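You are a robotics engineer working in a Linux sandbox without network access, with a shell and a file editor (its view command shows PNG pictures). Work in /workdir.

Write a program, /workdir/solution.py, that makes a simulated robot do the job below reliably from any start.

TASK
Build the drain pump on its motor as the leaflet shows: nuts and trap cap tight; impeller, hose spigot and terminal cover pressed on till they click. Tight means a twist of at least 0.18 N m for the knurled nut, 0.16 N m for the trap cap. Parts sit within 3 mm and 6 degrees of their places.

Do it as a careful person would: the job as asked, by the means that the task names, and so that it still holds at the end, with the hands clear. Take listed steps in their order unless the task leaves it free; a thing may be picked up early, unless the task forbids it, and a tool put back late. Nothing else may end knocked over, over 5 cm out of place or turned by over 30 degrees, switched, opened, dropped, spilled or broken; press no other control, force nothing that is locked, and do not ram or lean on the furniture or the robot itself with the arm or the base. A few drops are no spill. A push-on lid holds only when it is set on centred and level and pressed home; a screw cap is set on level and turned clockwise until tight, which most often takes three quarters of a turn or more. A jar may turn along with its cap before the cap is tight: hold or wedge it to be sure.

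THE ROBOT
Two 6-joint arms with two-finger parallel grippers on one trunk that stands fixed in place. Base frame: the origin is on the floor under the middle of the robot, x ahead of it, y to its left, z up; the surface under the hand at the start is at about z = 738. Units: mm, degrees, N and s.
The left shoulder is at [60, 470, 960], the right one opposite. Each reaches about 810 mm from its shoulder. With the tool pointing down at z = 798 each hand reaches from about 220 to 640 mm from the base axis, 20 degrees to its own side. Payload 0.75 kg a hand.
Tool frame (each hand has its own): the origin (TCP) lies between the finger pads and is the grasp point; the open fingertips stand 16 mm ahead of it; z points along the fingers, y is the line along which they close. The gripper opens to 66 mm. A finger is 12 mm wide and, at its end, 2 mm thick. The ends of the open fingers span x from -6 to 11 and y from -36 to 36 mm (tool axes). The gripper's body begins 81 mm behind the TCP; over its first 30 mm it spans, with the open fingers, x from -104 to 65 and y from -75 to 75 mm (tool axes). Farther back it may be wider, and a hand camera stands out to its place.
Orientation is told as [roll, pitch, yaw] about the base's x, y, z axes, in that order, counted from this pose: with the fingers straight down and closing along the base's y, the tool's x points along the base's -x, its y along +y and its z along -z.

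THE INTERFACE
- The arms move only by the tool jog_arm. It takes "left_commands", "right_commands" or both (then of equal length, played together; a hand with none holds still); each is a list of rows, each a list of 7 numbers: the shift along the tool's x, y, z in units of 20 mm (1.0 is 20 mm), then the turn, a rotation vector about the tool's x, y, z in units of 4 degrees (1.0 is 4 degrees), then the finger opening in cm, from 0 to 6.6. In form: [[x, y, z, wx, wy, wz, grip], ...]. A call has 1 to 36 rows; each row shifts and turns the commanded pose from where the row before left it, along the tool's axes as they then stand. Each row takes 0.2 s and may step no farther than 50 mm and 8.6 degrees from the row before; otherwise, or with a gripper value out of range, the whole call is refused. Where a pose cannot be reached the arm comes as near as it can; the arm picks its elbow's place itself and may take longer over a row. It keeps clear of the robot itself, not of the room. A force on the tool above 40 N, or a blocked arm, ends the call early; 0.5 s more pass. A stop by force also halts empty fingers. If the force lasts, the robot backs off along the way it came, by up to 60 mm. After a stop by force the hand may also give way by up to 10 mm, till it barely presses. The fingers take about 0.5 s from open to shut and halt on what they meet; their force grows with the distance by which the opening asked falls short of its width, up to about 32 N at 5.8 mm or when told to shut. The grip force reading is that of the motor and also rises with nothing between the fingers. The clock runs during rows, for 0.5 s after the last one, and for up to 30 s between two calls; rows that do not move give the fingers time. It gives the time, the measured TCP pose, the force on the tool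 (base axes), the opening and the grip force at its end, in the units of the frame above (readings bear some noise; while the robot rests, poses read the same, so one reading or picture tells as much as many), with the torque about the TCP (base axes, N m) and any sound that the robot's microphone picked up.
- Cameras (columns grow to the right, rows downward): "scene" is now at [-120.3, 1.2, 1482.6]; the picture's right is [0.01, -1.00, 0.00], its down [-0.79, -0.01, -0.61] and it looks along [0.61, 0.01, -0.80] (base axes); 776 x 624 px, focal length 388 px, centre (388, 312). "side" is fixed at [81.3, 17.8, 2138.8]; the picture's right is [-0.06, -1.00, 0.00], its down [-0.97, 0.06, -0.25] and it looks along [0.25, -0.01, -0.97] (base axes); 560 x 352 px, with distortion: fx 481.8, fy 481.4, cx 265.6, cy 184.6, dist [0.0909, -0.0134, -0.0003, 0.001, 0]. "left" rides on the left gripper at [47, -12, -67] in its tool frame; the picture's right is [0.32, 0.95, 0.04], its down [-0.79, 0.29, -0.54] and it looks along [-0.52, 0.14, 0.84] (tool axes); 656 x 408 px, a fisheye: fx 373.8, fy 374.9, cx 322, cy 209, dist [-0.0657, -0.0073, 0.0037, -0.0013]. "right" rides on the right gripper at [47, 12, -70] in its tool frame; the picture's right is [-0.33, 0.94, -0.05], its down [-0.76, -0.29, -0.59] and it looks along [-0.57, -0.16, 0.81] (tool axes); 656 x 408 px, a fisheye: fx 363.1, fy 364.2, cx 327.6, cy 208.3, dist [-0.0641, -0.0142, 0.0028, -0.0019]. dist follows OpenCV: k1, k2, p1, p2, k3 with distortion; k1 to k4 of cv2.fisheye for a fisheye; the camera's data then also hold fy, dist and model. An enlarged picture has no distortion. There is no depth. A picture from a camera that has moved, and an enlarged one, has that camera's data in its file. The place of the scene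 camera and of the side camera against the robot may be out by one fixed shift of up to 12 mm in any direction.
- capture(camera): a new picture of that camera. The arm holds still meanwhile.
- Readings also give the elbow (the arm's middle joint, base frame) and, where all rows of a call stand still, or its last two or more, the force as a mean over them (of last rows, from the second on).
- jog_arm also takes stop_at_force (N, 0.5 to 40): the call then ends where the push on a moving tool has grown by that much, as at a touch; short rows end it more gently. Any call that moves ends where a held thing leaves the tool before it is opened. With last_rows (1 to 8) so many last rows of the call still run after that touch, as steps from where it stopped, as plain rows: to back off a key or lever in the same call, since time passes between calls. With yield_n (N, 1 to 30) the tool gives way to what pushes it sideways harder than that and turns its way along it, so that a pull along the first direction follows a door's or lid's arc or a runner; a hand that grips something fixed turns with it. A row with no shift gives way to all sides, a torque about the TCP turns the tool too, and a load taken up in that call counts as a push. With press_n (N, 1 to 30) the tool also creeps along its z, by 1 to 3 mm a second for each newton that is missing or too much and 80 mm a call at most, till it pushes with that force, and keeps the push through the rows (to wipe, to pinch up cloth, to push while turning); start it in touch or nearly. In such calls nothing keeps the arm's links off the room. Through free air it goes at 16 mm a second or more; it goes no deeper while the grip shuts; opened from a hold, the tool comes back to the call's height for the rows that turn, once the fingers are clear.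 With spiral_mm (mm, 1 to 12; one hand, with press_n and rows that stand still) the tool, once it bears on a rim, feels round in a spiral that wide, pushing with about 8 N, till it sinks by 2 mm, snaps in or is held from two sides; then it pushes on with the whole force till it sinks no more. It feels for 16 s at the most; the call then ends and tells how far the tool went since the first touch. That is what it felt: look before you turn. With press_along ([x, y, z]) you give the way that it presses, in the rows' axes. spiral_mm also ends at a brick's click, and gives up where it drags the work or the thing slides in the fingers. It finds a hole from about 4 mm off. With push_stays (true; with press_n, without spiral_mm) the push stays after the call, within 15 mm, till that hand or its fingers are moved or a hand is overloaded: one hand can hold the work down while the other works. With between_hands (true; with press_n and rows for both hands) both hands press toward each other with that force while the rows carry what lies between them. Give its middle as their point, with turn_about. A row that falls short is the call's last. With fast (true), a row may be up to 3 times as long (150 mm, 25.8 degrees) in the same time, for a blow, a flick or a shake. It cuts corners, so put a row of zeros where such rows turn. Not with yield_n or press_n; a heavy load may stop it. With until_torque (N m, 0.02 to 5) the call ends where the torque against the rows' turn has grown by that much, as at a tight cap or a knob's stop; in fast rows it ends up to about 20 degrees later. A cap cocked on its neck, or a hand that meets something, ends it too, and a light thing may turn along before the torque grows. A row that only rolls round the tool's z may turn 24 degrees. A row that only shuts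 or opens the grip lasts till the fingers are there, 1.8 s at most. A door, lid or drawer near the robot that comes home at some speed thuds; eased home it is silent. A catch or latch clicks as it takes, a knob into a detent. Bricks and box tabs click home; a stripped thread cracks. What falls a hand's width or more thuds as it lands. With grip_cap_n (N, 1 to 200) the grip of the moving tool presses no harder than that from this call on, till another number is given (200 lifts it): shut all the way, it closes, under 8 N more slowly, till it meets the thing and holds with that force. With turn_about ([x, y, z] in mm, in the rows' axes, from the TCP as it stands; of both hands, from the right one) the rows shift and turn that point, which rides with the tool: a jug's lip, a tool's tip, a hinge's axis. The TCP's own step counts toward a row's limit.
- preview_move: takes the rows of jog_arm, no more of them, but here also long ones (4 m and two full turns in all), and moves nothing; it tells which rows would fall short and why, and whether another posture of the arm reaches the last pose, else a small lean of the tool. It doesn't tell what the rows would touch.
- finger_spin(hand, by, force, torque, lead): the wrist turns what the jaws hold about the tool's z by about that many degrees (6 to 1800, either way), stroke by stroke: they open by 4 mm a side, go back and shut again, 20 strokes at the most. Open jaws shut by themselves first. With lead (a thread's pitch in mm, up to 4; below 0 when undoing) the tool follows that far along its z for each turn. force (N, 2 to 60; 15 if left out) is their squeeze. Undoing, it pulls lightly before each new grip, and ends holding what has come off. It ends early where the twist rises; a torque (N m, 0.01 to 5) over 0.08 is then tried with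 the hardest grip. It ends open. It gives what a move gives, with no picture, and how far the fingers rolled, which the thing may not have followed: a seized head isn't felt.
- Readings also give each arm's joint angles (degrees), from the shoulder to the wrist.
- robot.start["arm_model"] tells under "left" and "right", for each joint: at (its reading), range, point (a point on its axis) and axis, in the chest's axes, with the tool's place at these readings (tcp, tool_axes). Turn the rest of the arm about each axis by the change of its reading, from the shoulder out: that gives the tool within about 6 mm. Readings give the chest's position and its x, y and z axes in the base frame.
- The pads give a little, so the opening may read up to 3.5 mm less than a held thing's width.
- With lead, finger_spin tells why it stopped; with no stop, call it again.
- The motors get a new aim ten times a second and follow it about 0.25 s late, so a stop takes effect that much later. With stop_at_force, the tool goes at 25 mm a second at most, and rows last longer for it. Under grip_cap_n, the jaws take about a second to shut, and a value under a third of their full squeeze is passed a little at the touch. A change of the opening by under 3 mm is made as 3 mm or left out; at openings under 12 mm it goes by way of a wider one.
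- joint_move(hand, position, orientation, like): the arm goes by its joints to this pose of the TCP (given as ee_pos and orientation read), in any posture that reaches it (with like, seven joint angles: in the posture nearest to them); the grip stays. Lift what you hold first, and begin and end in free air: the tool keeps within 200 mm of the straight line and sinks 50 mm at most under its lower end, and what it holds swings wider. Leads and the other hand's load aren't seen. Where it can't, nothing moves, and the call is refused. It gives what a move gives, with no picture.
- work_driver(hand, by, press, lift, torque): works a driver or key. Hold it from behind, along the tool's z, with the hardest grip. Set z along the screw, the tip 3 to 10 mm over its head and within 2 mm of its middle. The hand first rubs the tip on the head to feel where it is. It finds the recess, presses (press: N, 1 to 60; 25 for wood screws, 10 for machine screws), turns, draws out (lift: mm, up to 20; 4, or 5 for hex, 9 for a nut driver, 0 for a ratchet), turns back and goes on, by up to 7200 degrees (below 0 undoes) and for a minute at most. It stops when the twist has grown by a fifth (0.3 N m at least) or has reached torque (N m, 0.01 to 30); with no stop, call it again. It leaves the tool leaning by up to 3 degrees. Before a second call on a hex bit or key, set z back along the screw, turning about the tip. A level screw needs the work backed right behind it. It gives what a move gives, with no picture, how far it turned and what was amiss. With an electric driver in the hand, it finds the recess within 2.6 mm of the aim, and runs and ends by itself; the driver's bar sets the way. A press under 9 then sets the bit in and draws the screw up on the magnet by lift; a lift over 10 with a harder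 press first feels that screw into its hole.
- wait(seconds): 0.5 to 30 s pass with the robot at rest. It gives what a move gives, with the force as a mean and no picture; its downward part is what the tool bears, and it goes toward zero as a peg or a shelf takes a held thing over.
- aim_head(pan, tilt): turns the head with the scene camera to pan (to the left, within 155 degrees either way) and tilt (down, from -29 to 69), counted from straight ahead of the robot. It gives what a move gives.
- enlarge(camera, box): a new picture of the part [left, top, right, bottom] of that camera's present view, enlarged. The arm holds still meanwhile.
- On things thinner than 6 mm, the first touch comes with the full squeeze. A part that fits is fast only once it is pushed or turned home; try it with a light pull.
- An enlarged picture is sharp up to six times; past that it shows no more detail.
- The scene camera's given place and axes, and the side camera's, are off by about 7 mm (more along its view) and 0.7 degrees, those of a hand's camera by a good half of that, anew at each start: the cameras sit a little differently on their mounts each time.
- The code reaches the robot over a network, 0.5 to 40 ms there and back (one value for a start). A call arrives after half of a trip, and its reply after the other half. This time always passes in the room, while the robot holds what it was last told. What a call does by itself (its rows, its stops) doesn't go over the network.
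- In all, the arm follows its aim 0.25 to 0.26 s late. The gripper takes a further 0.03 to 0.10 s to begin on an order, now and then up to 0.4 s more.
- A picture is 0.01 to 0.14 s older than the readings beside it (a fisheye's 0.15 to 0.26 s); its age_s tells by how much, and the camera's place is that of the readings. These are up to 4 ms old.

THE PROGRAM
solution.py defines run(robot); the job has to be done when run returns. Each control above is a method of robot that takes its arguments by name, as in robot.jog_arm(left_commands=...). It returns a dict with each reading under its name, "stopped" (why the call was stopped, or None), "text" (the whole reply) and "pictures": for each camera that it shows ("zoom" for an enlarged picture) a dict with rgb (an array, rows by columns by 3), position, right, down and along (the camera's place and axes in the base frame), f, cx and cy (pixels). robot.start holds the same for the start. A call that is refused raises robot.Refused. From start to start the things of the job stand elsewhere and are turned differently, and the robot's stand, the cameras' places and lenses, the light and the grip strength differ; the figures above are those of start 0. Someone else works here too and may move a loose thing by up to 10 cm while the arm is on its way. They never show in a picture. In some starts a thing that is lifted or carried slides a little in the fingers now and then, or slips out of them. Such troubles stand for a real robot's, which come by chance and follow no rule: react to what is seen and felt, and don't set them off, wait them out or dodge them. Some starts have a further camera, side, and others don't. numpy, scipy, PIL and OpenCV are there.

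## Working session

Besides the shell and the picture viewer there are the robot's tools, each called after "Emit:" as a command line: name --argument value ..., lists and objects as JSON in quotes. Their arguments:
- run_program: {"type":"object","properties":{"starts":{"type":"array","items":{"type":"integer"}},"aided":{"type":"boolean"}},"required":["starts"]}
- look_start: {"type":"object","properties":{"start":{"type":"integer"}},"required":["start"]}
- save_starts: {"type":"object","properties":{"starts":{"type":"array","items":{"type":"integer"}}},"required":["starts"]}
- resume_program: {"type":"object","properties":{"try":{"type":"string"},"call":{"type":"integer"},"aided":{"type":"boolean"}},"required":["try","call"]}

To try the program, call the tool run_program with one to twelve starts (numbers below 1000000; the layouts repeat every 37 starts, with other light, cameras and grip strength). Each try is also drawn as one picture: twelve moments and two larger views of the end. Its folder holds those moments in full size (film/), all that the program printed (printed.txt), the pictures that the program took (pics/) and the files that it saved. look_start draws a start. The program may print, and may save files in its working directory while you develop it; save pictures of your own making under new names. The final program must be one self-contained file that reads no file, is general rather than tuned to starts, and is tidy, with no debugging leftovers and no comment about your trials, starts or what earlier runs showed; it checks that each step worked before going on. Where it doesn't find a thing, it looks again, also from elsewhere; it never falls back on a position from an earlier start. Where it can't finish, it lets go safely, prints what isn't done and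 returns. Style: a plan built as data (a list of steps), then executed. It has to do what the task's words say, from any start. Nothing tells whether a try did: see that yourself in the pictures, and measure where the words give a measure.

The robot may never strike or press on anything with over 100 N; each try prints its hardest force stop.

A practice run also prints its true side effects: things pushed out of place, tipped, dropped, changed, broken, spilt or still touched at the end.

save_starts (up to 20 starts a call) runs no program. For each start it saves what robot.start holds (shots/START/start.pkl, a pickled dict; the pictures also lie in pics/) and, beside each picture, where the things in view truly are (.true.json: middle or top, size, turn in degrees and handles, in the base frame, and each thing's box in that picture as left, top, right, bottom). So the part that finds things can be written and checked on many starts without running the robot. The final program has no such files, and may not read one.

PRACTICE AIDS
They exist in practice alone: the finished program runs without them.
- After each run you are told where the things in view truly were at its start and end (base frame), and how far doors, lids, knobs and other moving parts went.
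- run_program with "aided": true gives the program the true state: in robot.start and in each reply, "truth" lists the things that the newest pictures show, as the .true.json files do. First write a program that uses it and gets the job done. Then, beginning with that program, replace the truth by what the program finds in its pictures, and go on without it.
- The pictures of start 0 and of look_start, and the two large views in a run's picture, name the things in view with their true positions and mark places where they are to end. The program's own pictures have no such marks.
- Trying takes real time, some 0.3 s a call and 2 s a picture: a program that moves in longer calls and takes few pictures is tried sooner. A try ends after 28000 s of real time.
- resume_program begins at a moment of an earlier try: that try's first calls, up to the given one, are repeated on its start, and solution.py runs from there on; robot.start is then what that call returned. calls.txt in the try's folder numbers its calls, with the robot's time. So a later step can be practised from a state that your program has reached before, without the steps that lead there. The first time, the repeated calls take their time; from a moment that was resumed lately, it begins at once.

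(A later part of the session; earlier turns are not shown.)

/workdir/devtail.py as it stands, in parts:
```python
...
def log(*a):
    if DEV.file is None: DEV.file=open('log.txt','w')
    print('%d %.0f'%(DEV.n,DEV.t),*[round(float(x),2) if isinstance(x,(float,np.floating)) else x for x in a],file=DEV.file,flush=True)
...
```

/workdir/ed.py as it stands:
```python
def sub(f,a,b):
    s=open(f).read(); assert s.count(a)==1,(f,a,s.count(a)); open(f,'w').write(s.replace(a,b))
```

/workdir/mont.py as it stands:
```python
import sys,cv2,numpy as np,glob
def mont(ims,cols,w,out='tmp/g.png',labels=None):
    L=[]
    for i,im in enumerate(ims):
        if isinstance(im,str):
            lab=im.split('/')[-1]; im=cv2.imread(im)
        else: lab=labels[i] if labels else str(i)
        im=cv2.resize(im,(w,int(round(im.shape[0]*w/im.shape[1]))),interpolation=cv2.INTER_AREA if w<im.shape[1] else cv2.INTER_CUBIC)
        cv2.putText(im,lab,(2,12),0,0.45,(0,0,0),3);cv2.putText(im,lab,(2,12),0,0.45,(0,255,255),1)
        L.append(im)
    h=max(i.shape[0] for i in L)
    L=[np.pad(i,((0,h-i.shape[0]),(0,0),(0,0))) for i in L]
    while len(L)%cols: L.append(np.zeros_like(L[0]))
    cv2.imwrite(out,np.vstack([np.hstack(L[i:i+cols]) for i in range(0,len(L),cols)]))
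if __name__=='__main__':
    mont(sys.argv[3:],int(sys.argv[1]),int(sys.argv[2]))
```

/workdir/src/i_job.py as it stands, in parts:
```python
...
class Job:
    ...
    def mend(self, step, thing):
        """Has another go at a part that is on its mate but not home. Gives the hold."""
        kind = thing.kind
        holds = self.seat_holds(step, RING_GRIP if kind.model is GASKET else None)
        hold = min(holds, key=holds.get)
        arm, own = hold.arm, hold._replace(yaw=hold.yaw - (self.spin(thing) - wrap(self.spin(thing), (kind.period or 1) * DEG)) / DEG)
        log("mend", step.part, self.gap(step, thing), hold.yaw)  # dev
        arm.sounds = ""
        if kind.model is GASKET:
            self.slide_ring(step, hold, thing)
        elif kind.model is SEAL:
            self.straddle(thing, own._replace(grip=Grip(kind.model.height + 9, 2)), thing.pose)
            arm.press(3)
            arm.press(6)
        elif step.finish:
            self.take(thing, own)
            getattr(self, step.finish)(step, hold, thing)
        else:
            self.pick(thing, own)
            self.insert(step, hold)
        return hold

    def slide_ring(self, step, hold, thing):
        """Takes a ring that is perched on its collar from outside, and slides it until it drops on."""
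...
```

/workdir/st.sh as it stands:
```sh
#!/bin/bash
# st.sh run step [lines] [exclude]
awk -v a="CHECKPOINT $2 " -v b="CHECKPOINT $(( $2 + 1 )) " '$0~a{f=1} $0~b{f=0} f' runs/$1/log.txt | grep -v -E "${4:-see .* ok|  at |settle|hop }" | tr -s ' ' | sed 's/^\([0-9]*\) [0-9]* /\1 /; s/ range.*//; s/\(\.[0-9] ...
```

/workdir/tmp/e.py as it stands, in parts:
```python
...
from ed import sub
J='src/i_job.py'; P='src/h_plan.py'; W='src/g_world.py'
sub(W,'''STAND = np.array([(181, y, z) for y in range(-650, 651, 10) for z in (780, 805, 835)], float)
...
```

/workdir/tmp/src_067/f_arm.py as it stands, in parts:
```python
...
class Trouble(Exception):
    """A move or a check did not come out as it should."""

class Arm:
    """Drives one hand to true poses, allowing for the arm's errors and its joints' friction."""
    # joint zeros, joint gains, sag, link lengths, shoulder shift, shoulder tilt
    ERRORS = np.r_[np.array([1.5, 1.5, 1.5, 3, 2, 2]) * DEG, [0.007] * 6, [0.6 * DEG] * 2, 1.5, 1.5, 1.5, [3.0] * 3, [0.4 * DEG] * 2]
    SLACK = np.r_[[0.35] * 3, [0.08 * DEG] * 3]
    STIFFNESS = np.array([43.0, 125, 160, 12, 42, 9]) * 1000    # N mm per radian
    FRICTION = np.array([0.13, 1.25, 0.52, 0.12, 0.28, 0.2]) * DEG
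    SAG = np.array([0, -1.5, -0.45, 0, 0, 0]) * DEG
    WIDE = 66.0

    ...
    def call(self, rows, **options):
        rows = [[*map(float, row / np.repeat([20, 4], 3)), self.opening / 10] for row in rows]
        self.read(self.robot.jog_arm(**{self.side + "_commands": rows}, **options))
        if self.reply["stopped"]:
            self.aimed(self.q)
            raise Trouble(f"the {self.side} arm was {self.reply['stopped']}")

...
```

Emit:
resume_program --try "068_start47" --call 263 --aided true

```text
start 47: the program ran to its end; ended at 995 s after 370 calls; force stops 0; side effects: none; picture: runs/069_start47/film.png
truly, at the start (base frame, mm): pump motor middle [493.0, 59.0, 800.0], turned 85.0 degrees; magnet rotor middle [389.0, 615.0, 774.0], turned -77.0 degrees; shaft seal middle [286.0, 569.0, 749.0]; gasket ring middle [567.0, 473.0, 744.0]; pump housing middle [537.0, 327.0, 780.0], turned 94.0 degrees; check valve middle [339.0, 462.0, 754.0], turned -115.0 degrees; coin strainer middle [348.0, -236.0, 761.0], turned -136.0 degrees; impeller middle [584.0, 200.0, 752.0], turned 10.0 degrees; knurled nut middle [443.0, 210.0, 749.0], turned -63.0 degrees; knurled nut middle [326.0, 92.0, 749.0], turned -79.0 degrees; knurled nut middle [330.0, 14.0, 749.0], turned 24.0 degrees; hose spigot middle [519.0, -92.0, 758.0], turned 142.0 degrees; trap cap middle [378.0, -114.0, 756.0], turned -101.0 degrees; terminal cover middle [416.0, -188.0, 751.0], turned -10.0 degrees; rotor block middle [370.0, 314.0, 751.0], turned -44.0 degrees
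truly, at the end (base frame, mm): pump motor middle [411.0, 122.0, 800.0], turned 100.0 degrees; magnet rotor middle [398.0, 120.0, 790.0], turned -125.0 degrees; shaft seal middle [399.0, 121.0, 800.0]; gasket ring middle [399.0, 120.0, 800.0]; pump housing middle [537.0, 327.0, 780.0], turned 94.0 degrees; check valve middle [339.0, 462.0, 754.0], turned -115.0 degrees; coin strainer middle [348.0, -236.0, 761.0], turned -136.0 degrees; impeller middle [398.0, 120.0, 824.0], turned 57.0 degrees; knurled nut middle [433.0, 429.0, 749.0], turned -47.0 degrees; knurled nut middle [482.0, 489.0, 749.0], turned 12.0 degrees; knurled nut middle [445.0, 356.0, 749.0], turned -20.0 degrees; hose spigot middle [519.0, -92.0, 758.0], turned 142.0 degrees; trap cap middle [378.0, -114.0, 756.0], turned -101.0 degrees; terminal cover middle [416.0, -188.0, 751.0], turned -10.0 degrees; rotor block middle [370.0, 314.0, 751.0], turned -44.0 degrees
Trouble: the left arm was stopped in row 2 (left hand): the held thing left the tool; the commanded pose is now the measured one.
```

Emit:
resume_program --try "068_start38" --call 259 --aided true

```text
start 38: the program ran to its end; ended at 837 s after 297 calls; force stops 0; side effects: dp gasket is still touched; picture: runs/070_start38/film.png
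truly, at the start (base frame, mm): pump motor middle [409.0, -9.0, 798.0], turned 90.0 degrees; magnet rotor middle [287.0, 277.0, 774.0], turned -37.0 degrees; shaft seal middle [383.0, -306.0, 751.0]; gasket ring middle [336.0, 397.0, 747.0]; pump housing middle [528.0, 209.0, 780.0], turned 87.0 degrees; check valve middle [539.0, -285.0, 756.0], turned -9.0 degrees; coin strainer middle [422.0, -414.0, 763.0], turned -139.0 degrees; impeller middle [569.0, -31.0, 754.0], turned -152.0 degrees; knurled nut middle [397.0, 132.0, 751.0], turned 165.0 degrees; knurled nut middle [353.0, -145.0, 751.0], turned 133.0 degrees; knurled nut middle [382.0, 183.0, 751.0], turned 50.0 degrees; hose spigot middle [530.0, -141.0, 759.0], turned -50.0 degrees; trap cap middle [291.0, -495.0, 757.0], turned -15.0 degrees; terminal cover middle [466.0, -344.0, 753.0], turned -106.0 degrees; rotor block middle [319.0, 147.0, 772.0], turned 97.0 degrees; leaflet middle [749.0, -11.0, 878.0], turned -83.0 degrees
truly, at the end (base frame, mm): pump motor middle [347.0, -73.0, 798.0], turned 109.0 degrees; magnet rotor middle [336.0, -76.0, 789.0], turned -35.0 degrees; shaft seal middle [337.0, -76.0, 798.0]; gasket ring middle [336.0, -77.0, 799.0]; pump housing middle [528.0, 209.0, 780.0], turned 87.0 degrees; check valve middle [539.0, -285.0, 756.0], turned -9.0 degrees; coin strainer middle [422.0, -414.0, 763.0], turned -139.0 degrees; impeller middle [336.0, -76.0, 821.0], turned -32.0 degrees; knurled nut middle [397.0, 132.0, 751.0], turned 165.0 degrees; knurled nut middle [519.0, -454.0, 751.0], turned 148.0 degrees; knurled nut middle [382.0, 183.0, 751.0], turned 50.0 degrees; hose spigot middle [530.0, -141.0, 759.0], turned -50.0 degrees; trap cap middle [291.0,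 -495.0, 757.0], turned -15.0 degrees; terminal cover middle [466.0, -344.0, 753.0], turned -106.0 degrees; rotor block middle [319.0, 147.0, 772.0], turned 97.0 degrees; leaflet middle [749.0, -11.0, 878.0], turned -83.0 degrees
Trouble: the right arm was stopped in row 3 (right hand): the held thing left the tool; the commanded pose is now the measured one.
Trouble: the right arm was stopped in row 2 (right hand): the held thing left the tool; the commanded pose is now the measured one.
Trouble: the right arm was stopped in row 3 (right hand): the held thing left the tool; the commanded pose is now the measured one.
EXC Trouble('the right arm was stopped in row 2 (right hand): the held thing left the tool; the commanded pose is now the measured one')
```

```bash
cd /workdir && cat > g2.sh <<'E'
for r in $*; do echo == $r; grep -E 'TRUTH gasket|mend|left the tool.*}|DISPL|TROUBLE|MOVED' runs/$r/log.txt | cut -d' ' -f3- | sed 's/tilt None.*//; s/gasket ring//; s/.*left the tool.*/DROP/; s/\(\.[0-9]\)[0-9]\([] ]\)/\1\2/g' | tr -s ' ' | tr '\n' ';' | sed 's/;\(DISPL\|ASIDE\)/\n\1/g; s/\[ /[/g'; echo; done
E
chmod +x g2.sh; ./g2.sh 069_start47 070_start38
```

```text
== 069_start47
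 TRUTH [-0.4 -1.6 -0.6] 
DISPLACE [1.6 -7.8 0. ];mend [0.1 -10.1 2.4] 90; TRUTH [0.7 -0.8 -0.6] 
DISPLACE [0.1 5.4 0. ];mend [-8.2 1.4 2.1] 90; TRUTH [-1.3 -0.5 -0.6] ;mend [1.1 -0.6 3.7] 90; TRUTH [-1. 1.4 -0.6] 
DISPLACE [2.4 -5.7 0. ];mend [-1.7 -8.4 2.8 ] 90; TRUTH [-0.1 -0.7 -0.6] 
DISPLACE [-2.1 -8.1 0. ];mend [-8.8 -3.0 2.7] 90; TRUTH [5.2 0.4 1.4] ;mend [4.3 0.7 1.6] 90;DROP;DROP;mend [1.9 0.7 2.0] 90; TRUTH [0.1 -0.7 -0.6] ;
== 070_start38
DISPLACE [-0.0 -6. 0. ];mend [0.5 -5.1 2.9] 90;DROP;DROP;mend [0.9 -6.2 3.3] 90; TRUTH [0.2 -0.3 0.5] 
DISPLACE [-1.4 7.4 0. ];mend [0.6 3.9 2.4] 90;DROP;DROP;mend [0.3 2.3 2.8] 90; TRUTH [0.2 -0.3 0.5] 
DISPLACE [1.9 -4.7 0. ];mend [7.3 -4.9 2.9] 90;DROP;DROP;mend [5.6 -7.3 4.0] 90; TRUTH [-3.5 -0.2 2.6] ;mend [-2.7 0.4 1.9] 90; TRUTH [0.8 -0.6 0.5] ;DROP;
```

```bash
cd /workdir && python - <<'E'
from ed import sub
sub('src/i_job.py','''            self.slide_ring(step, hold, thing)
''','''            with contextlib.suppress(Slip):
                self.slide_ring(step, hold, thing)
''')
sub('src/f_arm.py','''class Arm:
''','''class Slip(Trouble):
    """A held thing has left the fingers."""


class Arm:
''')
sub('src/f_arm.py','''            raise Trouble(f"the {self.side} arm was {self.reply['stopped']}")''','''            raise (Slip if "left the tool" in self.reply["stopped"] else Trouble)(f"the {self.side} arm was {self.reply['stopped']}")''')
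E
python build.py all devtail.py "run=guarded(spied(run))"
```

```text
import ok 2118 lines
```

Emit:
run_program --starts '[15,52,50,41,39,53,56]' --aided true

```text
start 15: the program ran to its end; ended at 1662 s after 1213 calls; force stops 0; side effects: none; picture: runs/071_start15/film.png
truly, at the start (base frame, mm): pump motor middle [496.0, 18.0, 796.0], turned -102.0 degrees; magnet rotor middle [545.0, 297.0, 771.0], turned -55.0 degrees; shaft seal middle [597.0, 310.0, 746.0]; gasket ring middle [406.0, 414.0, 743.0]; pump housing middle [537.0, 180.0, 777.0], turned -3.0 degrees; check valve middle [633.0, 455.0, 752.0], turned -113.0 degrees; coin strainer middle [559.0, -337.0, 759.0], turned 8.0 degrees; impeller middle [352.0, -271.0, 750.0], turned -163.0 degrees; knurled nut middle [562.0, -203.0, 747.0], turned -135.0 degrees; knurled nut middle [338.0, 33.0, 747.0], turned -20.0 degrees; knurled nut middle [630.0, -135.0, 747.0], turned 47.0 degrees; hose spigot middle [352.0, -141.0, 755.0], turned 160.0 degrees; trap cap middle [701.0, -347.0, 753.0], turned 165.0 degrees; terminal cover middle [447.0, -318.0, 749.0], turned 66.0 degrees; rotor block middle [420.0, 239.0, 769.0], turned 37.0 degrees
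truly, at the end (base frame, mm): pump motor middle [403.0, -102.0, 796.0], turned -114.0 degrees; magnet rotor middle [414.0, -108.0, 787.0], turned -79.0 degrees; shaft seal middle [416.0, -106.0, 796.0]; gasket ring middle [415.0, -107.0, 797.0]; pump housing middle [424.0, -117.0, 831.0], turned -114.0 degrees; check valve middle [420.0, -168.0, 844.0], turned -152.0 degrees; coin strainer middle [415.0, -106.0, 861.0], turned 96.0 degrees; impeller middle [414.0, -108.0, 820.0], turned -160.0 degrees; knurled nut middle [363.0, -138.0, 849.0], turned 24.0 degrees; knurled nut middle [469.0, -132.0, 849.0], turned 34.0 degrees; knurled nut middle [404.0, -48.0, 849.0], turned -44.0 degrees; hose spigot middle [419.0, -168.0, 857.0], turned -12.0 degrees; trap cap middle [415.0, -106.0, 871.0], turned 1.0 degrees; terminal cover middle [349.0, -78.0, 795.0], turned -114.0 degrees; rotor block middle [420.0, 239.0, 769.0], turned 37.0 degrees
The pump is built.

start 52: the program ran to its end; ended at 1183 s after 865 calls; force stops 0; side effects: none; picture: runs/071_start52/film.png
truly, at the start (base frame, mm): pump motor middle [496.0, 18.0, 796.0], turned -102.0 degrees; magnet rotor middle [545.0, 297.0, 771.0], turned -55.0 degrees; shaft seal middle [597.0, 310.0, 746.0]; gasket ring middle [406.0, 414.0, 743.0]; pump housing middle [537.0, 180.0, 777.0], turned -3.0 degrees; check valve middle [633.0, 455.0, 752.0], turned -113.0 degrees; coin strainer middle [559.0, -337.0, 759.0], turned 8.0 degrees; impeller middle [352.0, -271.0, 750.0], turned -163.0 degrees; knurled nut middle [562.0, -203.0, 747.0], turned -135.0 degrees; knurled nut middle [338.0, 33.0, 747.0], turned -20.0 degrees; knurled nut middle [630.0, -135.0, 747.0], turned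 47.0 degrees; hose spigot middle [352.0, -141.0, 755.0], turned 160.0 degrees; trap cap middle [701.0, -347.0, 753.0], turned 165.0 degrees; terminal cover middle [447.0, -318.0, 749.0], turned 66.0 degrees; rotor block middle [420.0, 239.0, 769.0], turned 37.0 degrees
truly, at the end (base frame, mm): pump motor middle [406.0, -106.0, 796.0], turned -116.0 degrees; magnet rotor middle [417.0, -111.0, 787.0], turned -80.0 degrees; shaft seal middle [416.0, -111.0, 796.0]; gasket ring middle [418.0, -111.0, 797.0]; pump housing middle [426.0, -122.0, 831.0], turned -116.0 degrees; check valve middle [633.0, 455.0, 752.0], turned -113.0 degrees; coin strainer middle [559.0, -337.0, 759.0], turned 8.0 degrees; impeller middle [417.0, -111.0, 820.0], turned -161.0 degrees; knurled nut middle [365.0, -141.0, 849.0], turned 22.0 degrees; knurled nut middle [472.0, -137.0, 849.0], turned 38.0 degrees; knurled nut middle [695.0, -86.0, 747.0], turned 45.0 degrees; hose spigot middle [392.0, -409.0, 765.0], turned -15.0 degrees; trap cap middle [701.0, -347.0, 753.0], turned 165.0 degrees; terminal cover middle [447.0, -318.0, 749.0], turned 66.0 degrees; rotor block middle [420.0, 239.0, 769.0], turned 37.0 degrees
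Trouble: the shaft seal is not in the hand as it was.
Trouble: the knurled nut is not where it was.
Trouble: no way to move the knurled nut.
Trouble: no way to move the knurled nut.
Trouble: no way to move the knurled nut.
Trouble: no way to move the knurled nut.
Trouble: no way to move the knurled nut.
Trouble: no way to move the knurled nut.
Giving up: too many attempts have failed.
Not fitted: knurled nut, check valve, hose spigot, coin strainer, trap cap, terminal cover

start 50: the program ran to its end; ended at 1513 s after 1111 calls; force stops 0; side effects: none; picture: runs/071_start50/film.png
truly, at the start (base frame, mm): pump motor middle [469.0, 41.0, 792.0], turned -90.0 degrees; magnet rotor middle [366.0, 414.0, 765.0], turned -29.0 degrees; shaft seal middle [677.0, -326.0, 739.0]; gasket ring middle [469.0, 336.0, 735.0]; pump housing middle [607.0, 229.0, 771.0], turned -70.0 degrees; check valve middle [511.0, -153.0, 745.0], turned -59.0 degrees; coin strainer middle [277.0, -315.0, 752.0], turned -170.0 degrees; impeller middle [438.0, -139.0, 743.0], turned 115.0 degrees; knurled nut middle [363.0, -122.0, 739.0], turned 161.0 degrees; knurled nut middle [365.0, 147.0, 739.0], turned 137.0 degrees; knurled nut middle [372.0, -334.0, 739.0], turned 131.0 degrees; hose spigot middle [424.0, -244.0, 748.0], turned 145.0 degrees; trap cap middle [613.0, -94.0, 746.0], turned -126.0 degrees; terminal cover middle [453.0, 553.0, 742.0], turned 136.0 degrees; rotor block middle [400.0, 231.0, 763.0], turned -78.0 degrees
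truly, at the end (base frame, mm): pump motor middle [384.0, -114.0, 792.0], turned -117.0 degrees; magnet rotor middle [395.0, -120.0, 782.0], turned -28.0 degrees; shaft seal middle [396.0, -118.0, 792.0]; gasket ring middle [395.0, -120.0, 792.0]; pump housing middle [405.0, -132.0, 828.0], turned -117.0 degrees; check valve middle [397.0, -186.0, 842.0], turned -101.0 degrees; coin strainer middle [396.0, -120.0, 860.0], turned -91.0 degrees; impeller middle [395.0, -120.0, 816.0], turned -162.0 degrees; knurled nut middle [452.0, -149.0, 847.0], turned 137.0 degrees; knurled nut middle [387.0, -57.0, 847.0], turned -83.0 degrees; knurled nut middle [340.0, -149.0, 847.0], turned 60.0 degrees; hose spigot middle [397.0, -186.0, 855.0], turned -1.0 degrees; trap cap middle [396.0, -121.0, 871.0], turned -100.0 degrees; terminal cover middle [328.0, -85.0, 790.0], turned 63.0 degrees; rotor block middle [400.0, 231.0, 763.0], turned -78.0 degrees
The pump is built.

start 41: the program ran to its end; ended at 761 s after 509 calls; force stops 0; side effects: none; picture: runs/071_start41/film.png
truly, at the start (base frame, mm): pump motor middle [415.0, 23.0, 790.0], turned -109.0 degrees; magnet rotor middle [285.0, 290.0, 765.0], turned 141.0 degrees; shaft seal middle [418.0, 421.0, 740.0]; gasket ring middle [306.0, 370.0, 737.0]; pump housing middle [507.0, 201.0, 770.0], turned 134.0 degrees; check valve middle [403.0, -171.0, 746.0], turned 7.0 degrees; coin strainer middle [439.0, -333.0, 753.0], turned 174.0 degrees; impeller middle [246.0, -410.0, 744.0], turned 88.0 degrees; knurled nut middle [558.0, -93.0, 741.0], turned 8.0 degrees; knurled nut middle [403.0, -130.0, 741.0], turned -134.0 degrees; knurled nut middle [261.0, -64.0, 741.0], turned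 26.0 degrees; hose spigot middle [312.0, -171.0, 749.0], turned 126.0 degrees; trap cap middle [340.0, -365.0, 747.0], turned -89.0 degrees; terminal cover middle [625.0, 315.0, 743.0], turned 73.0 degrees; rotor block middle [359.0, 214.0, 743.0], turned -128.0 degrees; leaflet middle [746.0, 54.0, 857.0], turned -107.0 degrees
truly, at the end (base frame, mm): pump motor middle [355.0, -73.0, 790.0], turned -115.0 degrees; magnet rotor middle [366.0, -78.0, 780.0], turned 29.0 degrees; shaft seal middle [368.0, -78.0, 790.0]; gasket ring middle [306.0, 370.0, 737.0]; pump housing middle [507.0, 201.0, 770.0], turned 134.0 degrees; check valve middle [523.0, -398.0, 746.0], turned -68.0 degrees; coin strainer middle [439.0, -333.0, 753.0], turned 174.0 degrees; impeller middle [246.0, -410.0, 744.0], turned 88.0 degrees; knurled nut middle [558.0, -93.0, 741.0], turned 8.0 degrees; knurled nut middle [474.0, -252.0, 741.0], turned -44.0 degrees; knurled nut middle [514.0, -494.0, 741.0], turned -64.0 degrees; hose spigot middle [429.0, -434.0, 759.0], turned -14.0 degrees; trap cap middle [340.0, -365.0, 747.0], turned -89.0 degrees; terminal cover middle [625.0, 315.0, 743.0], turned 73.0 degrees; rotor block middle [359.0, 214.0, 743.0], turned -128.0 degrees
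Trouble: the left arm was stopped in row 7 (left hand): the held thing left the tool; the commanded pose is now the measured one.
Trouble: the hand does not get to the impeller.
Trouble: the hand does not get to the impeller.
Trouble: the hand does not get to the impeller.
Trouble: the hand does not get to the impeller.
Trouble: the hand does not get to the impeller.
Trouble: the hand does not get to the impeller.
Trouble: the hand does not get to the impeller.
Giving up: too many attempts have failed.
Not fitted: impeller, gasket ring, housing, knurled nut, knurled nut, knurled nut, check valve, hose spigot, coin strainer, trap cap, terminal cover

start 39: the program ran to its end; ended at 1422 s after 1024 calls; force stops 0; side effects: none; picture: runs/071_start39/film.png
truly, at the start (base frame, mm): pump motor middle [366.0, -43.0, 806.0], turned 87.0 degrees; magnet rotor middle [317.0, 391.0, 778.0], turned 15.0 degrees; shaft seal middle [345.0, -280.0, 752.0]; gasket ring middle [475.0, 308.0, 747.0]; pump housing middle [489.0, 125.0, 785.0], turned 82.0 degrees; check valve middle [366.0, 96.0, 758.0], turned -90.0 degrees; coin strainer middle [572.0, -119.0, 765.0], turned -45.0 degrees; impeller middle [342.0, -441.0, 755.0], turned 41.0 degrees; knurled nut middle [451.0, 443.0, 752.0], turned 34.0 degrees; knurled nut middle [402.0, 191.0, 752.0], turned 102.0 degrees; knurled nut middle [231.0, -289.0, 752.0], turned -34.0 degrees; hose spigot middle [244.0, -339.0, 761.0], turned -176.0 degrees; trap cap middle [558.0, -414.0, 759.0], turned 13.0 degrees; terminal cover middle [417.0, -257.0, 754.0], turned 31.0 degrees; rotor block middle [331.0, 216.0, 754.0], turned -129.0 degrees; leaflet middle [739.0, -133.0, 867.0], turned -95.0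 degrees
truly, at the end (base frame, mm): pump motor middle [335.0, -71.0, 806.0], turned 105.0 degrees; magnet rotor middle [322.0, -74.0, 795.0], turned 16.0 degrees; shaft seal middle [323.0, -73.0, 806.0]; gasket ring middle [322.0, -75.0, 806.0]; pump housing middle [307.0, -72.0, 843.0], turned 106.0 degrees; check valve middle [276.0, -26.0, 857.0], turned -90.0 degrees; coin strainer middle [321.0, -75.0, 875.0], turned 75.0 degrees; impeller middle [322.0, -74.0, 831.0], turned 60.0 degrees; knurled nut middle [344.0, -13.0, 862.0], turned -109.0 degrees; knurled nut middle [372.0, -116.0, 862.0], turned -42.0 degrees; knurled nut middle [259.0, -91.0, 862.0], turned 83.0 degrees; hose spigot middle [276.0, -26.0, 871.0], turned 9.0 degrees; trap cap middle [322.0, -75.0, 887.0], turned 125.0 degrees; terminal cover middle [397.0, -54.0, 804.0], turned 105.0 degrees; rotor block middle [331.0, 216.0, 754.0], turned -129.0 degrees
The pump is built.

start 53: the program ran to its end; ended at 1822 s after 1390 calls; force stops 1, the hardest at 40 N; side effects: none; picture: runs/071_start53/film.png
truly, at the start (base frame, mm): pump motor middle [550.0, 45.0, 794.0], turned 129.0 degrees; magnet rotor middle [362.0, 377.0, 770.0], turned 168.0 degrees; shaft seal middle [639.0, -260.0, 748.0]; gasket ring middle [519.0, 178.0, 744.0]; pump housing middle [678.0, 262.0, 776.0], turned 143.0 degrees; check valve middle [418.0, -292.0, 753.0], turned 126.0 degrees; coin strainer middle [369.0, -146.0, 759.0], turned -68.0 degrees; impeller middle [445.0, 373.0, 751.0], turned 52.0 degrees; knurled nut middle [376.0, -40.0, 748.0], turned 163.0 degrees; knurled nut middle [345.0, 278.0, 748.0], turned 140.0 degrees; knurled nut middle [562.0, -224.0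, 748.0], turned -55.0 degrees; hose spigot middle [670.0, -121.0, 756.0], turned 156.0 degrees; trap cap middle [482.0, -187.0, 754.0], turned -116.0 degrees; terminal cover middle [576.0, -140.0, 750.0], turned 177.0 degrees; rotor block middle [433.0, 235.0, 750.0], turned -68.0 degrees
truly, at the end (base frame, mm): 
Trouble: the terminal cover does not click.
Trouble: the fingers did not close on the terminal cover.
Trouble: the way is out of reach.
Trouble: the fingers did not close on the terminal cover.
Trouble: no way to move the terminal cover.
Trouble: no way to move the terminal cover.
Trouble: the way is out of reach.
Giving up: too many attempts have failed.
Not fitted: terminal cover

start 56: the program ran to its end; ended at 1685 s after 1209 calls; force stops 0; side effects: none; picture: runs/071_start56/film.png
truly, at the start (base frame, mm): pump motor middle [560.0, 68.0, 784.0], turned 44.0 degrees; magnet rotor middle [351.0, -122.0, 761.0], turned 150.0 degrees; shaft seal middle [416.0, -233.0, 738.0]; gasket ring middle [400.0, 375.0, 734.0]; pump housing middle [652.0, 287.0, 766.0], turned 53.0 degrees; check valve middle [321.0, -388.0, 743.0], turned -172.0 degrees; coin strainer middle [633.0, -419.0, 749.0], turned -57.0 degrees; impeller middle [449.0, 498.0, 741.0], turned 126.0 degrees; knurled nut middle [412.0, -22.0, 738.0], turned -128.0 degrees; knurled nut middle [356.0, -290.0, 738.0], turned -99.0 degrees; knurled nut middle [513.0, -211.0, 738.0], turned -50.0 degrees; hose spigot middle [535.0, -148.0, 746.0], turned 67.0 degrees; trap cap middle [511.0, 443.0, 744.0], turned -89.0 degrees; terminal cover middle [460.0, -203.0, 740.0], turned 161.0 degrees; rotor block middle [428.0, 196.0, 759.0], turned -120.0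 degrees
truly, at the end (base frame, mm): pump motor middle [385.0, -121.0, 784.0], turned 40.0 degrees; magnet rotor middle [378.0, -112.0, 775.0], turned 82.0 degrees; shaft seal middle [379.0, -113.0, 784.0]; gasket ring middle [377.0, -112.0, 785.0]; pump housing middle [373.0, -100.0, 817.0], turned 40.0 degrees; check valve middle [398.0, -59.0, 829.0], turned -102.0 degrees; coin strainer middle [377.0, -112.0, 845.0], turned 44.0 degrees; impeller middle [378.0, -112.0, 806.0], turned -8.0 degrees; knurled nut middle [434.0, -108.0, 833.0], turned -133.0 degrees; knurled nut middle [363.0, -166.0, 833.0], turned -8.0 degrees; knurled nut middle [342.0, -69.0, 833.0], turned -100.0 degrees; hose spigot middle [399.0, -59.0, 841.0], turned 109.0 degrees; trap cap middle [377.0, -112.0, 854.0], turned 73.0 degrees; terminal cover middle [421.0, -164.0, 783.0], turned -139.0 degrees
The pump is built.
```

```bash
cd /workdir && ./st.sh 071_start53 12 75 "  see .* ok|settle" | cut -c1-125
```

```text
1176 CHECKPOINT 12 call 1176
1176 take terminal cover right 20 90 (14, 22, 3.0, 0, 0, 0)
1182 at [0.7 0.7 0.7]
1183 width 32.5 33.4 22.2
1188 held [ 1.0 -1.1 15.9] [-23.2 0.4 -52.3]
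1188 see 157 motor NO 0.0 725 [ 1.4 0.6 -0.6 -0.6 -0.7 -0.4]
1191 held [ 1.9 -1.3 15.3] [-30.0 0.6 -48.8 ]
1191 see 158 motor NO 0.0 711 [-0.5 1.2 3.4 1.1 -0.3 0.3]
1197 lowered [ 0.8 -0.0 2.6] 1.55
1198 lowered [ 3.1 0.0 -2.7] -4.25
1199 push 4 [ 1.9 -1.3 1.2] [6.5, 8.7, 9.5]
1200 push 6 [ 1.7 0.8 -3.6 ] [1.3, 0.9, 12.0]
1201 push 8 [ 6.7 2.4 -19.2] [6.3, 9.1, 6.3]
1202 push 10 [ 9.2 3.2 -26.9] [13.5, 15.9, 19.8]
1203 push 12 [ 9.2 3.0 -27.2] [13.2, 14.8, 28.7]
1204 ! jog_arm {'stopped': 'stopped in row 2 (right hand): the force on the tool passed its limit at 40 N (the readings are f
1204 TROUBLE the terminal cover does not click
1205 MOVED check valve [367.0, -104.0, 838.0] tilt 0 by 62.84
1205 MOVED knurled nut [427.0, -101.0, 843.0] tilt 0 by 35.71
1205 MOVED knurled nut [437.0, -191.0, 843.0] tilt 0 by 50.02
1205 MOVED knurled nut [345.0, -156.0, 843.0] tilt 0 by 52.82
1205 MOVED hose spigot [367.0, -103.0, 850.0] tilt 0 by 63.68
1205 MOVED terminal cover [408.0, -74.0, 765.0] tilt 80 by 28.19
1206 ! jog_arm {'stops so far': '1, the hardest at 40 N'}
1207 ! jog_arm {'stops so far': '1, the hardest at 40 N'}
1208 ! jog_arm {'stops so far': '1, the hardest at 40 N'}
1209 ! jog_arm {'stops so far': '1, the hardest at 40 N'}
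1210 ! aim_head {'stops so far': '1, the hardest at 40 N'}
1211 ! wait {'stops so far': '1, the hardest at 40 N'}
1218 see 159 motor NO 0.1 468 [-3.7 -1.1 0.8 0.4 -0.4 1.6]
1219 ! joint_move {'stops so far': '1, the hardest at 40 N'}
1220 ! jog_arm {'stops so far': '1, the hardest at 40 N'}
1221 ! jog_arm {'stops so far': '1, the hardest at 40 N'}
1222 ! wait {'stops so far': '1, the hardest at 40 N'}
1224 ! jog_arm {'stops so far': '1, the hardest at 40 N'}
1225 ! wait {'stops so far': '1, the hardest at 40 N'}
1226 seated True [-2.4 1.7 -6.5] 3.67
1227 ! jog_arm {'stops so far': '1, the hardest at 40 N'}
1228 ! jog_arm {'stops so far': '1, the hardest at 40 N'}
1229 ! wait {'stops so far': '1, the hardest at 40 N'}
1230 seated True [-2.6 1.4 -6.9 ] 4.17
1230 mend terminal cover [-2.6 1.4 -6.9 ] 270
1230 take terminal cover right -20 270.0 (14, 22, 3.0, 0, 0, 0)
1231 ! jog_arm {'stops so far': '1, the hardest at 40 N'}
1232 ! jog_arm {'stops so far': '1, the hardest at 40 N'}
1233 ! wait {'stops so far': '1, the hardest at 40 N'}
1235 ! jog_arm {'stops so far': '1, the hardest at 40 N'}
1236 ! jog_arm {'stops so far': '1, the hardest at 40 N'}
1237 ! jog_arm {'stops so far': '1, the hardest at 40 N'}
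1237 at [ 1.6 -0.8 -4.0]
1238 ! jog_arm {'stops so far': '1, the hardest at 40 N'}
1238 width 26.7 33.4 23.0
1238 TROUBLE the fingers did not close on the terminal cover
1240 ! jog_arm {'stops so far': '1, the hardest at 40 N'}
1241 ! jog_arm {'stops so far': '1, the hardest at 40 N'}
1242 ! jog_arm {'stops so far': '1, the hardest at 40 N'}
1243 ! jog_arm {'stops so far': '1, the hardest at 40 N'}
1244 ! aim_head {'stops so far': '1, the hardest at 40 N'}
1245 ! wait {'stops so far': '1, the hardest at 40 N'}
1253 ! joint_move {'stops so far': '1, the hardest at 40 N'}
1254 ! jog_arm {'stops so far': '1, the hardest at 40 N'}
1255 ! jog_arm {'stops so far': '1, the hardest at 40 N'}
1256 ! wait {'stops so far': '1, the hardest at 40 N'}
1258 ! jog_arm {'stops so far': '1, the hardest at 40 N'}
1259 ! wait {'stops so far': '1, the hardest at 40 N'}
1260 see 166 terminal cover NO 0.4 225 [-2.3 1.8 9.3 -2.5 -1.7 0.2]
1260 seated True [-4.3 4.3 2.8] 14.29
1261 ! jog_arm {'stops so far': '1, the hardest at 40 N'}
1262 ! jog_arm {'stops so far': '1, the hardest at 40 N'}
1263 ! wait {'stops so far': '1, the hardest at 40 N'}
1264 see 167 terminal cover NO 0.3 161 [ 1.3 0.5 -1.7 7.5 -4.1 2.3]
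1264 seated True [ 6.0 6.3 -0.5] 10.4
1264 mend terminal cover [ 6.0 6.3 -0.5] 270
1264 take terminal cover right -20 270.0 (14, 22, 3.0, 0, 0, 0)
1265 ! jog_arm {'stops so far': '1, the hardest at 40 N'}
```

```bash
cd /workdir && awk '/CHECKPOINT 2/{f=1} f' runs/071_start41/log.txt | grep -v "  see .* ok" | cut -c1-330 | head -16; grep -h "take impeller" runs/071_start41/log.txt | cut -c1-50
```

```text
294 444 CHECKPOINT 2 call 294
294 444 take impeller right 0 120 (19.5, 16, 3.0, 0, 0, 0)
309 476   settle 8 [3.69 3.99 7.22] [ 0.45  0.7   0.7  -0.7  -0.7   0.7 ]
309 476 TROUBLE the hand does not get to the impeller
328 498 take impeller right 0 120 (19.5, 16, 3.0, 0, 0, 0)
341 521   settle 8 [4.62 3.29 9.9 ] [ 0.7  0.7  0.7 -0.7 -0.7  0.7]
341 521 TROUBLE the hand does not get to the impeller
360 541 take impeller right 0 120 (19.5, 16, 3.0, 0, 0, 0)
373 564   settle 8 [3.87 3.51 7.72] [ 0.58  0.7   0.7  -0.7  -0.7   0.7 ]
373 564 TROUBLE the hand does not get to the impeller
393 588 take impeller right 0 120 (19.5, 16, 3.0, 0, 0, 0)
406 612   settle 8 [2.88 2.01 6.89] [ 0.7  0.7  0.7 -0.7 -0.7  0.7]
406 612 TROUBLE the hand does not get to the impeller
425 632 take impeller right 0 120 (19.5, 16, 3.0, 0, 0, 0)
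438 655   settle 8 [5.28 3.83 6.71] [ 0.7  0.7  0.7 -0.7 -0.7  0.7]
438 655 TROUBLE the hand does not get to the impeller
294 444 take impeller right 0 120 (19.5, 16, 3.0, 
328 498 take impeller right 0 120 (19.5, 16, 3.0, 
360 541 take impeller right 0 120 (19.5, 16, 3.0, 
393 588 take impeller right 0 120 (19.5, 16, 3.0, 
425 632 take impeller right 0 120 (19.5, 16, 3.0, 
457 676 take impeller right 0 120 (19.5, 16, 3.0, 
490 722 take impeller right 0 120 (19.5, 16, 3.0, 
```

```bash
cd /workdir && grep "!!" runs/071_start41/log.txt | grep -v "left the tool" | cut -c1-330 | head -4; grep "see 15[678] " runs/071_start53/log.txt | cut -c1-120; awk '$1>=1188 && $1<=1197' runs/071_start53/log.txt | grep settle | cut -c1-120; python mont.py 4 330 runs/071_start53/v/15{6,7,8}.jpg runs/071_start53/v/16{0,1,2,3}.jpg runs/071_start53/film/11*
```

```text
1180 1574   see 156 terminal cover ok 0.68 461 [-0.2 -1.  -0.4 -1.1  0.5  2.2] range -0.14 Bench 151
1188 1590   see 157 terminal cover ok 0.53 233 [ 1.4  4.4  4.5 -3.7 -0.5 -2. ] range 1.55 Arm 120
1188 1590   see 157 housing ok 0.44 118 [-1.3 -1.3 -1.   0.4  0.1  2.5] range -0.52 Thing 211
1188 1590   see 157 motor NO 0.08 725 [ 1.4  0.6 -0.6 -0.6 -0.7 -0.4] range 0.67 Bench 247
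1191 1594   see 158 terminal cover ok 0.55 246 [ 0.3 -1.1  0.1 -8.  -0.5  0.3] range 0.27 Arm 120
1191 1594   see 158 housing ok 0.49 182 [-0.5  0.4  0.7 -0.1  0.1 -1.4] range 0.1 Thing 194
1191 1594   see 158 motor NO 0.09 711 [-0.5  1.2  3.4  1.1 -0.3  0.3] range -0.75 Bench 223
1189 1593   settle 0 [-0.02  0.58  0.3 ] [-0.   -0.02  0.   -0.01  0.    0.01]
1196 1602   settle 4 [-0.46  0.6   0.39] [-0.12 -0.18  0.21 -0.15  0.07  0.03]
```

View /workdir/tmp/g.png

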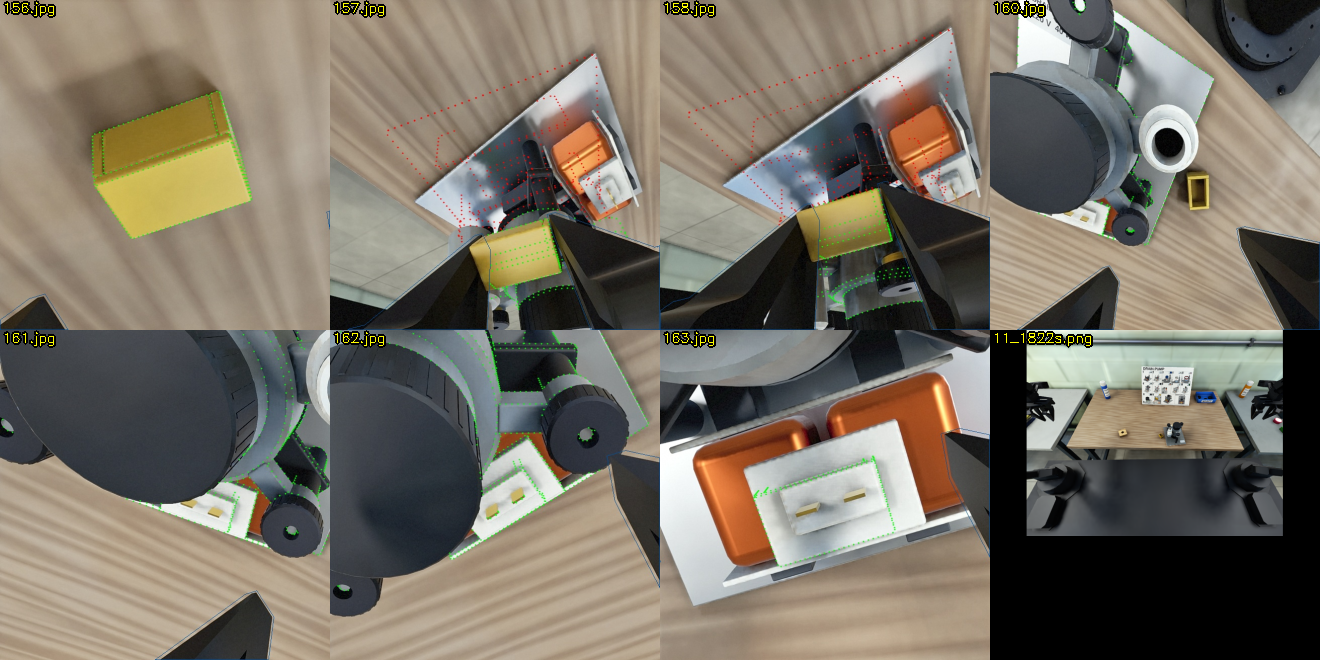

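```bash
cd /workdir && ./st.sh 071_start53 11 60 "settle|  at |held|see .* (housing|trap cap) ok" | cut -c1-110; echo; echo "motor NO while housing ok, in other runs:"; for r in runs/068_* runs/071_*; do grep -B1 "motor NO" $r/log.txt | grep -A1 "housing ok" | grep "motor NO" | awk -v r=$r '{printf "%s/%s(%s) ", $7,$8,$1} END{if(NR) print r}'; done
```

```text
1045 CHECKPOINT 11 call 1045
1045 take trap cap right 0 0 (16, 56, 0, 0, 0, 0)
1052 width 50.6 51.9 22.3
1056 see 146 motor ok 0.7 507 [-0. 0. -0. 0.1 -0.1 0.1]
1059 see 147 motor ok 0.7 496 [-0. -0.1 0.3 0. 0. -0.1]
1063 lowered [-0.8 0.0 8.2] 2.9
1064 lowered [-0.9 0.1 8.1] 2.8
1065 lowered [-0.9 0.1 8.0] 2.7
1080 see 148 motor ok 0.8 354 [ 0.3 -0. 0.2 -0.1 -0.1 -0.1]
1080 regrip [-0.1 -0.1 7.3] [-0.1 -0.2] [-0.5 0.2 3.6 ]
1083 see 149 motor ok 0.7 509 [ 0.3 0. 0. -0. -0. -0. ]
1083 regrip [-0.0 -0.0 7.1] [-0.1 -0.2] [-1.0 -0.7 2.5]
1113 see 150 motor NO 0.1 445 [-0.1 1.1 0.6 0.8 0.5 0. ]
1113 regrip [-0.2 -0.3 5.0] [-0.1 -0.2] [-1.4 -1.1 -3.4]
1120 see 151 motor NO 0.0 501 [ 0.3 1.3 -2.3 -0.7 0.3 1.4]
1120 regrip [-0.3 -0.0 4.9] [-0.0 -0.2 ] [0.0 0.5 1.5]
1125 twist -118.7 0.0 [ 0.3 0.2 18.8]
1129 twist -73.0 0.0 [ 0.4 -0.0 18.3]
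1138 twist 42.3 0.0 [-0.0 0.2 17.2 ]
1141 twist 73.6 0.0 [-0.1 0.4 16.8]
1152 see 152 motor NO 0.1 363 [-0.4 -0.9 -0. -1.4 -0. -0.7]
1152 regrip [-0.2 -0.4 1.5] [-0.1 -0.3] [-0.7 -0.4 1.6]
1155 see 153 motor NO 0.0 508 [-0.8 2.8 0.2 0.6 1. 0.1]
1155 regrip [-0.3 -0.1 1.5] [-0.2 -0.2] [-0.1 0.0 0.8]
1163 twist -76.8 0.0 [-0.0 0.1 15.7]
1164 twist -73.5 0.1 [ 0.0 0.2 15.7]
1165 twist -70.0 0.2 [-0.2 0.0 15.5]
1166 twist -67.1 0.2 [-0.2 0.0 15.5]
1172 see 154 motor NO 0.0 291 [ 0.2 0.7 -0.2 0.6 -0.8 -0.9]
1172 seated True [0.0 0.1 0.7] 0.26
1176 see 155 motor NO 0.1 257 [ 0.4 -2.9 1.4 -1.1 -0.3 -0.8]
1176 seated True [-0.0 0.3 0.7] 0.19
1176 TRUTH trap cap [-0.8 0.6 0.3] tilt 0 yaw 116.0 motor [413.0, -147.0] 96.0

motor NO while housing ok, in other runs:
0.38/455(998) runs/071_start39
0.65/436(980) runs/071_start50
0.1/445(1113) 0.08/501(1120) 0.14/363(1152) 0.07/508(1155) 0.06/291(1172) 0.14/257(1176) 0.08/725(1188) 0.09/711(1191) runs/071_start53
```

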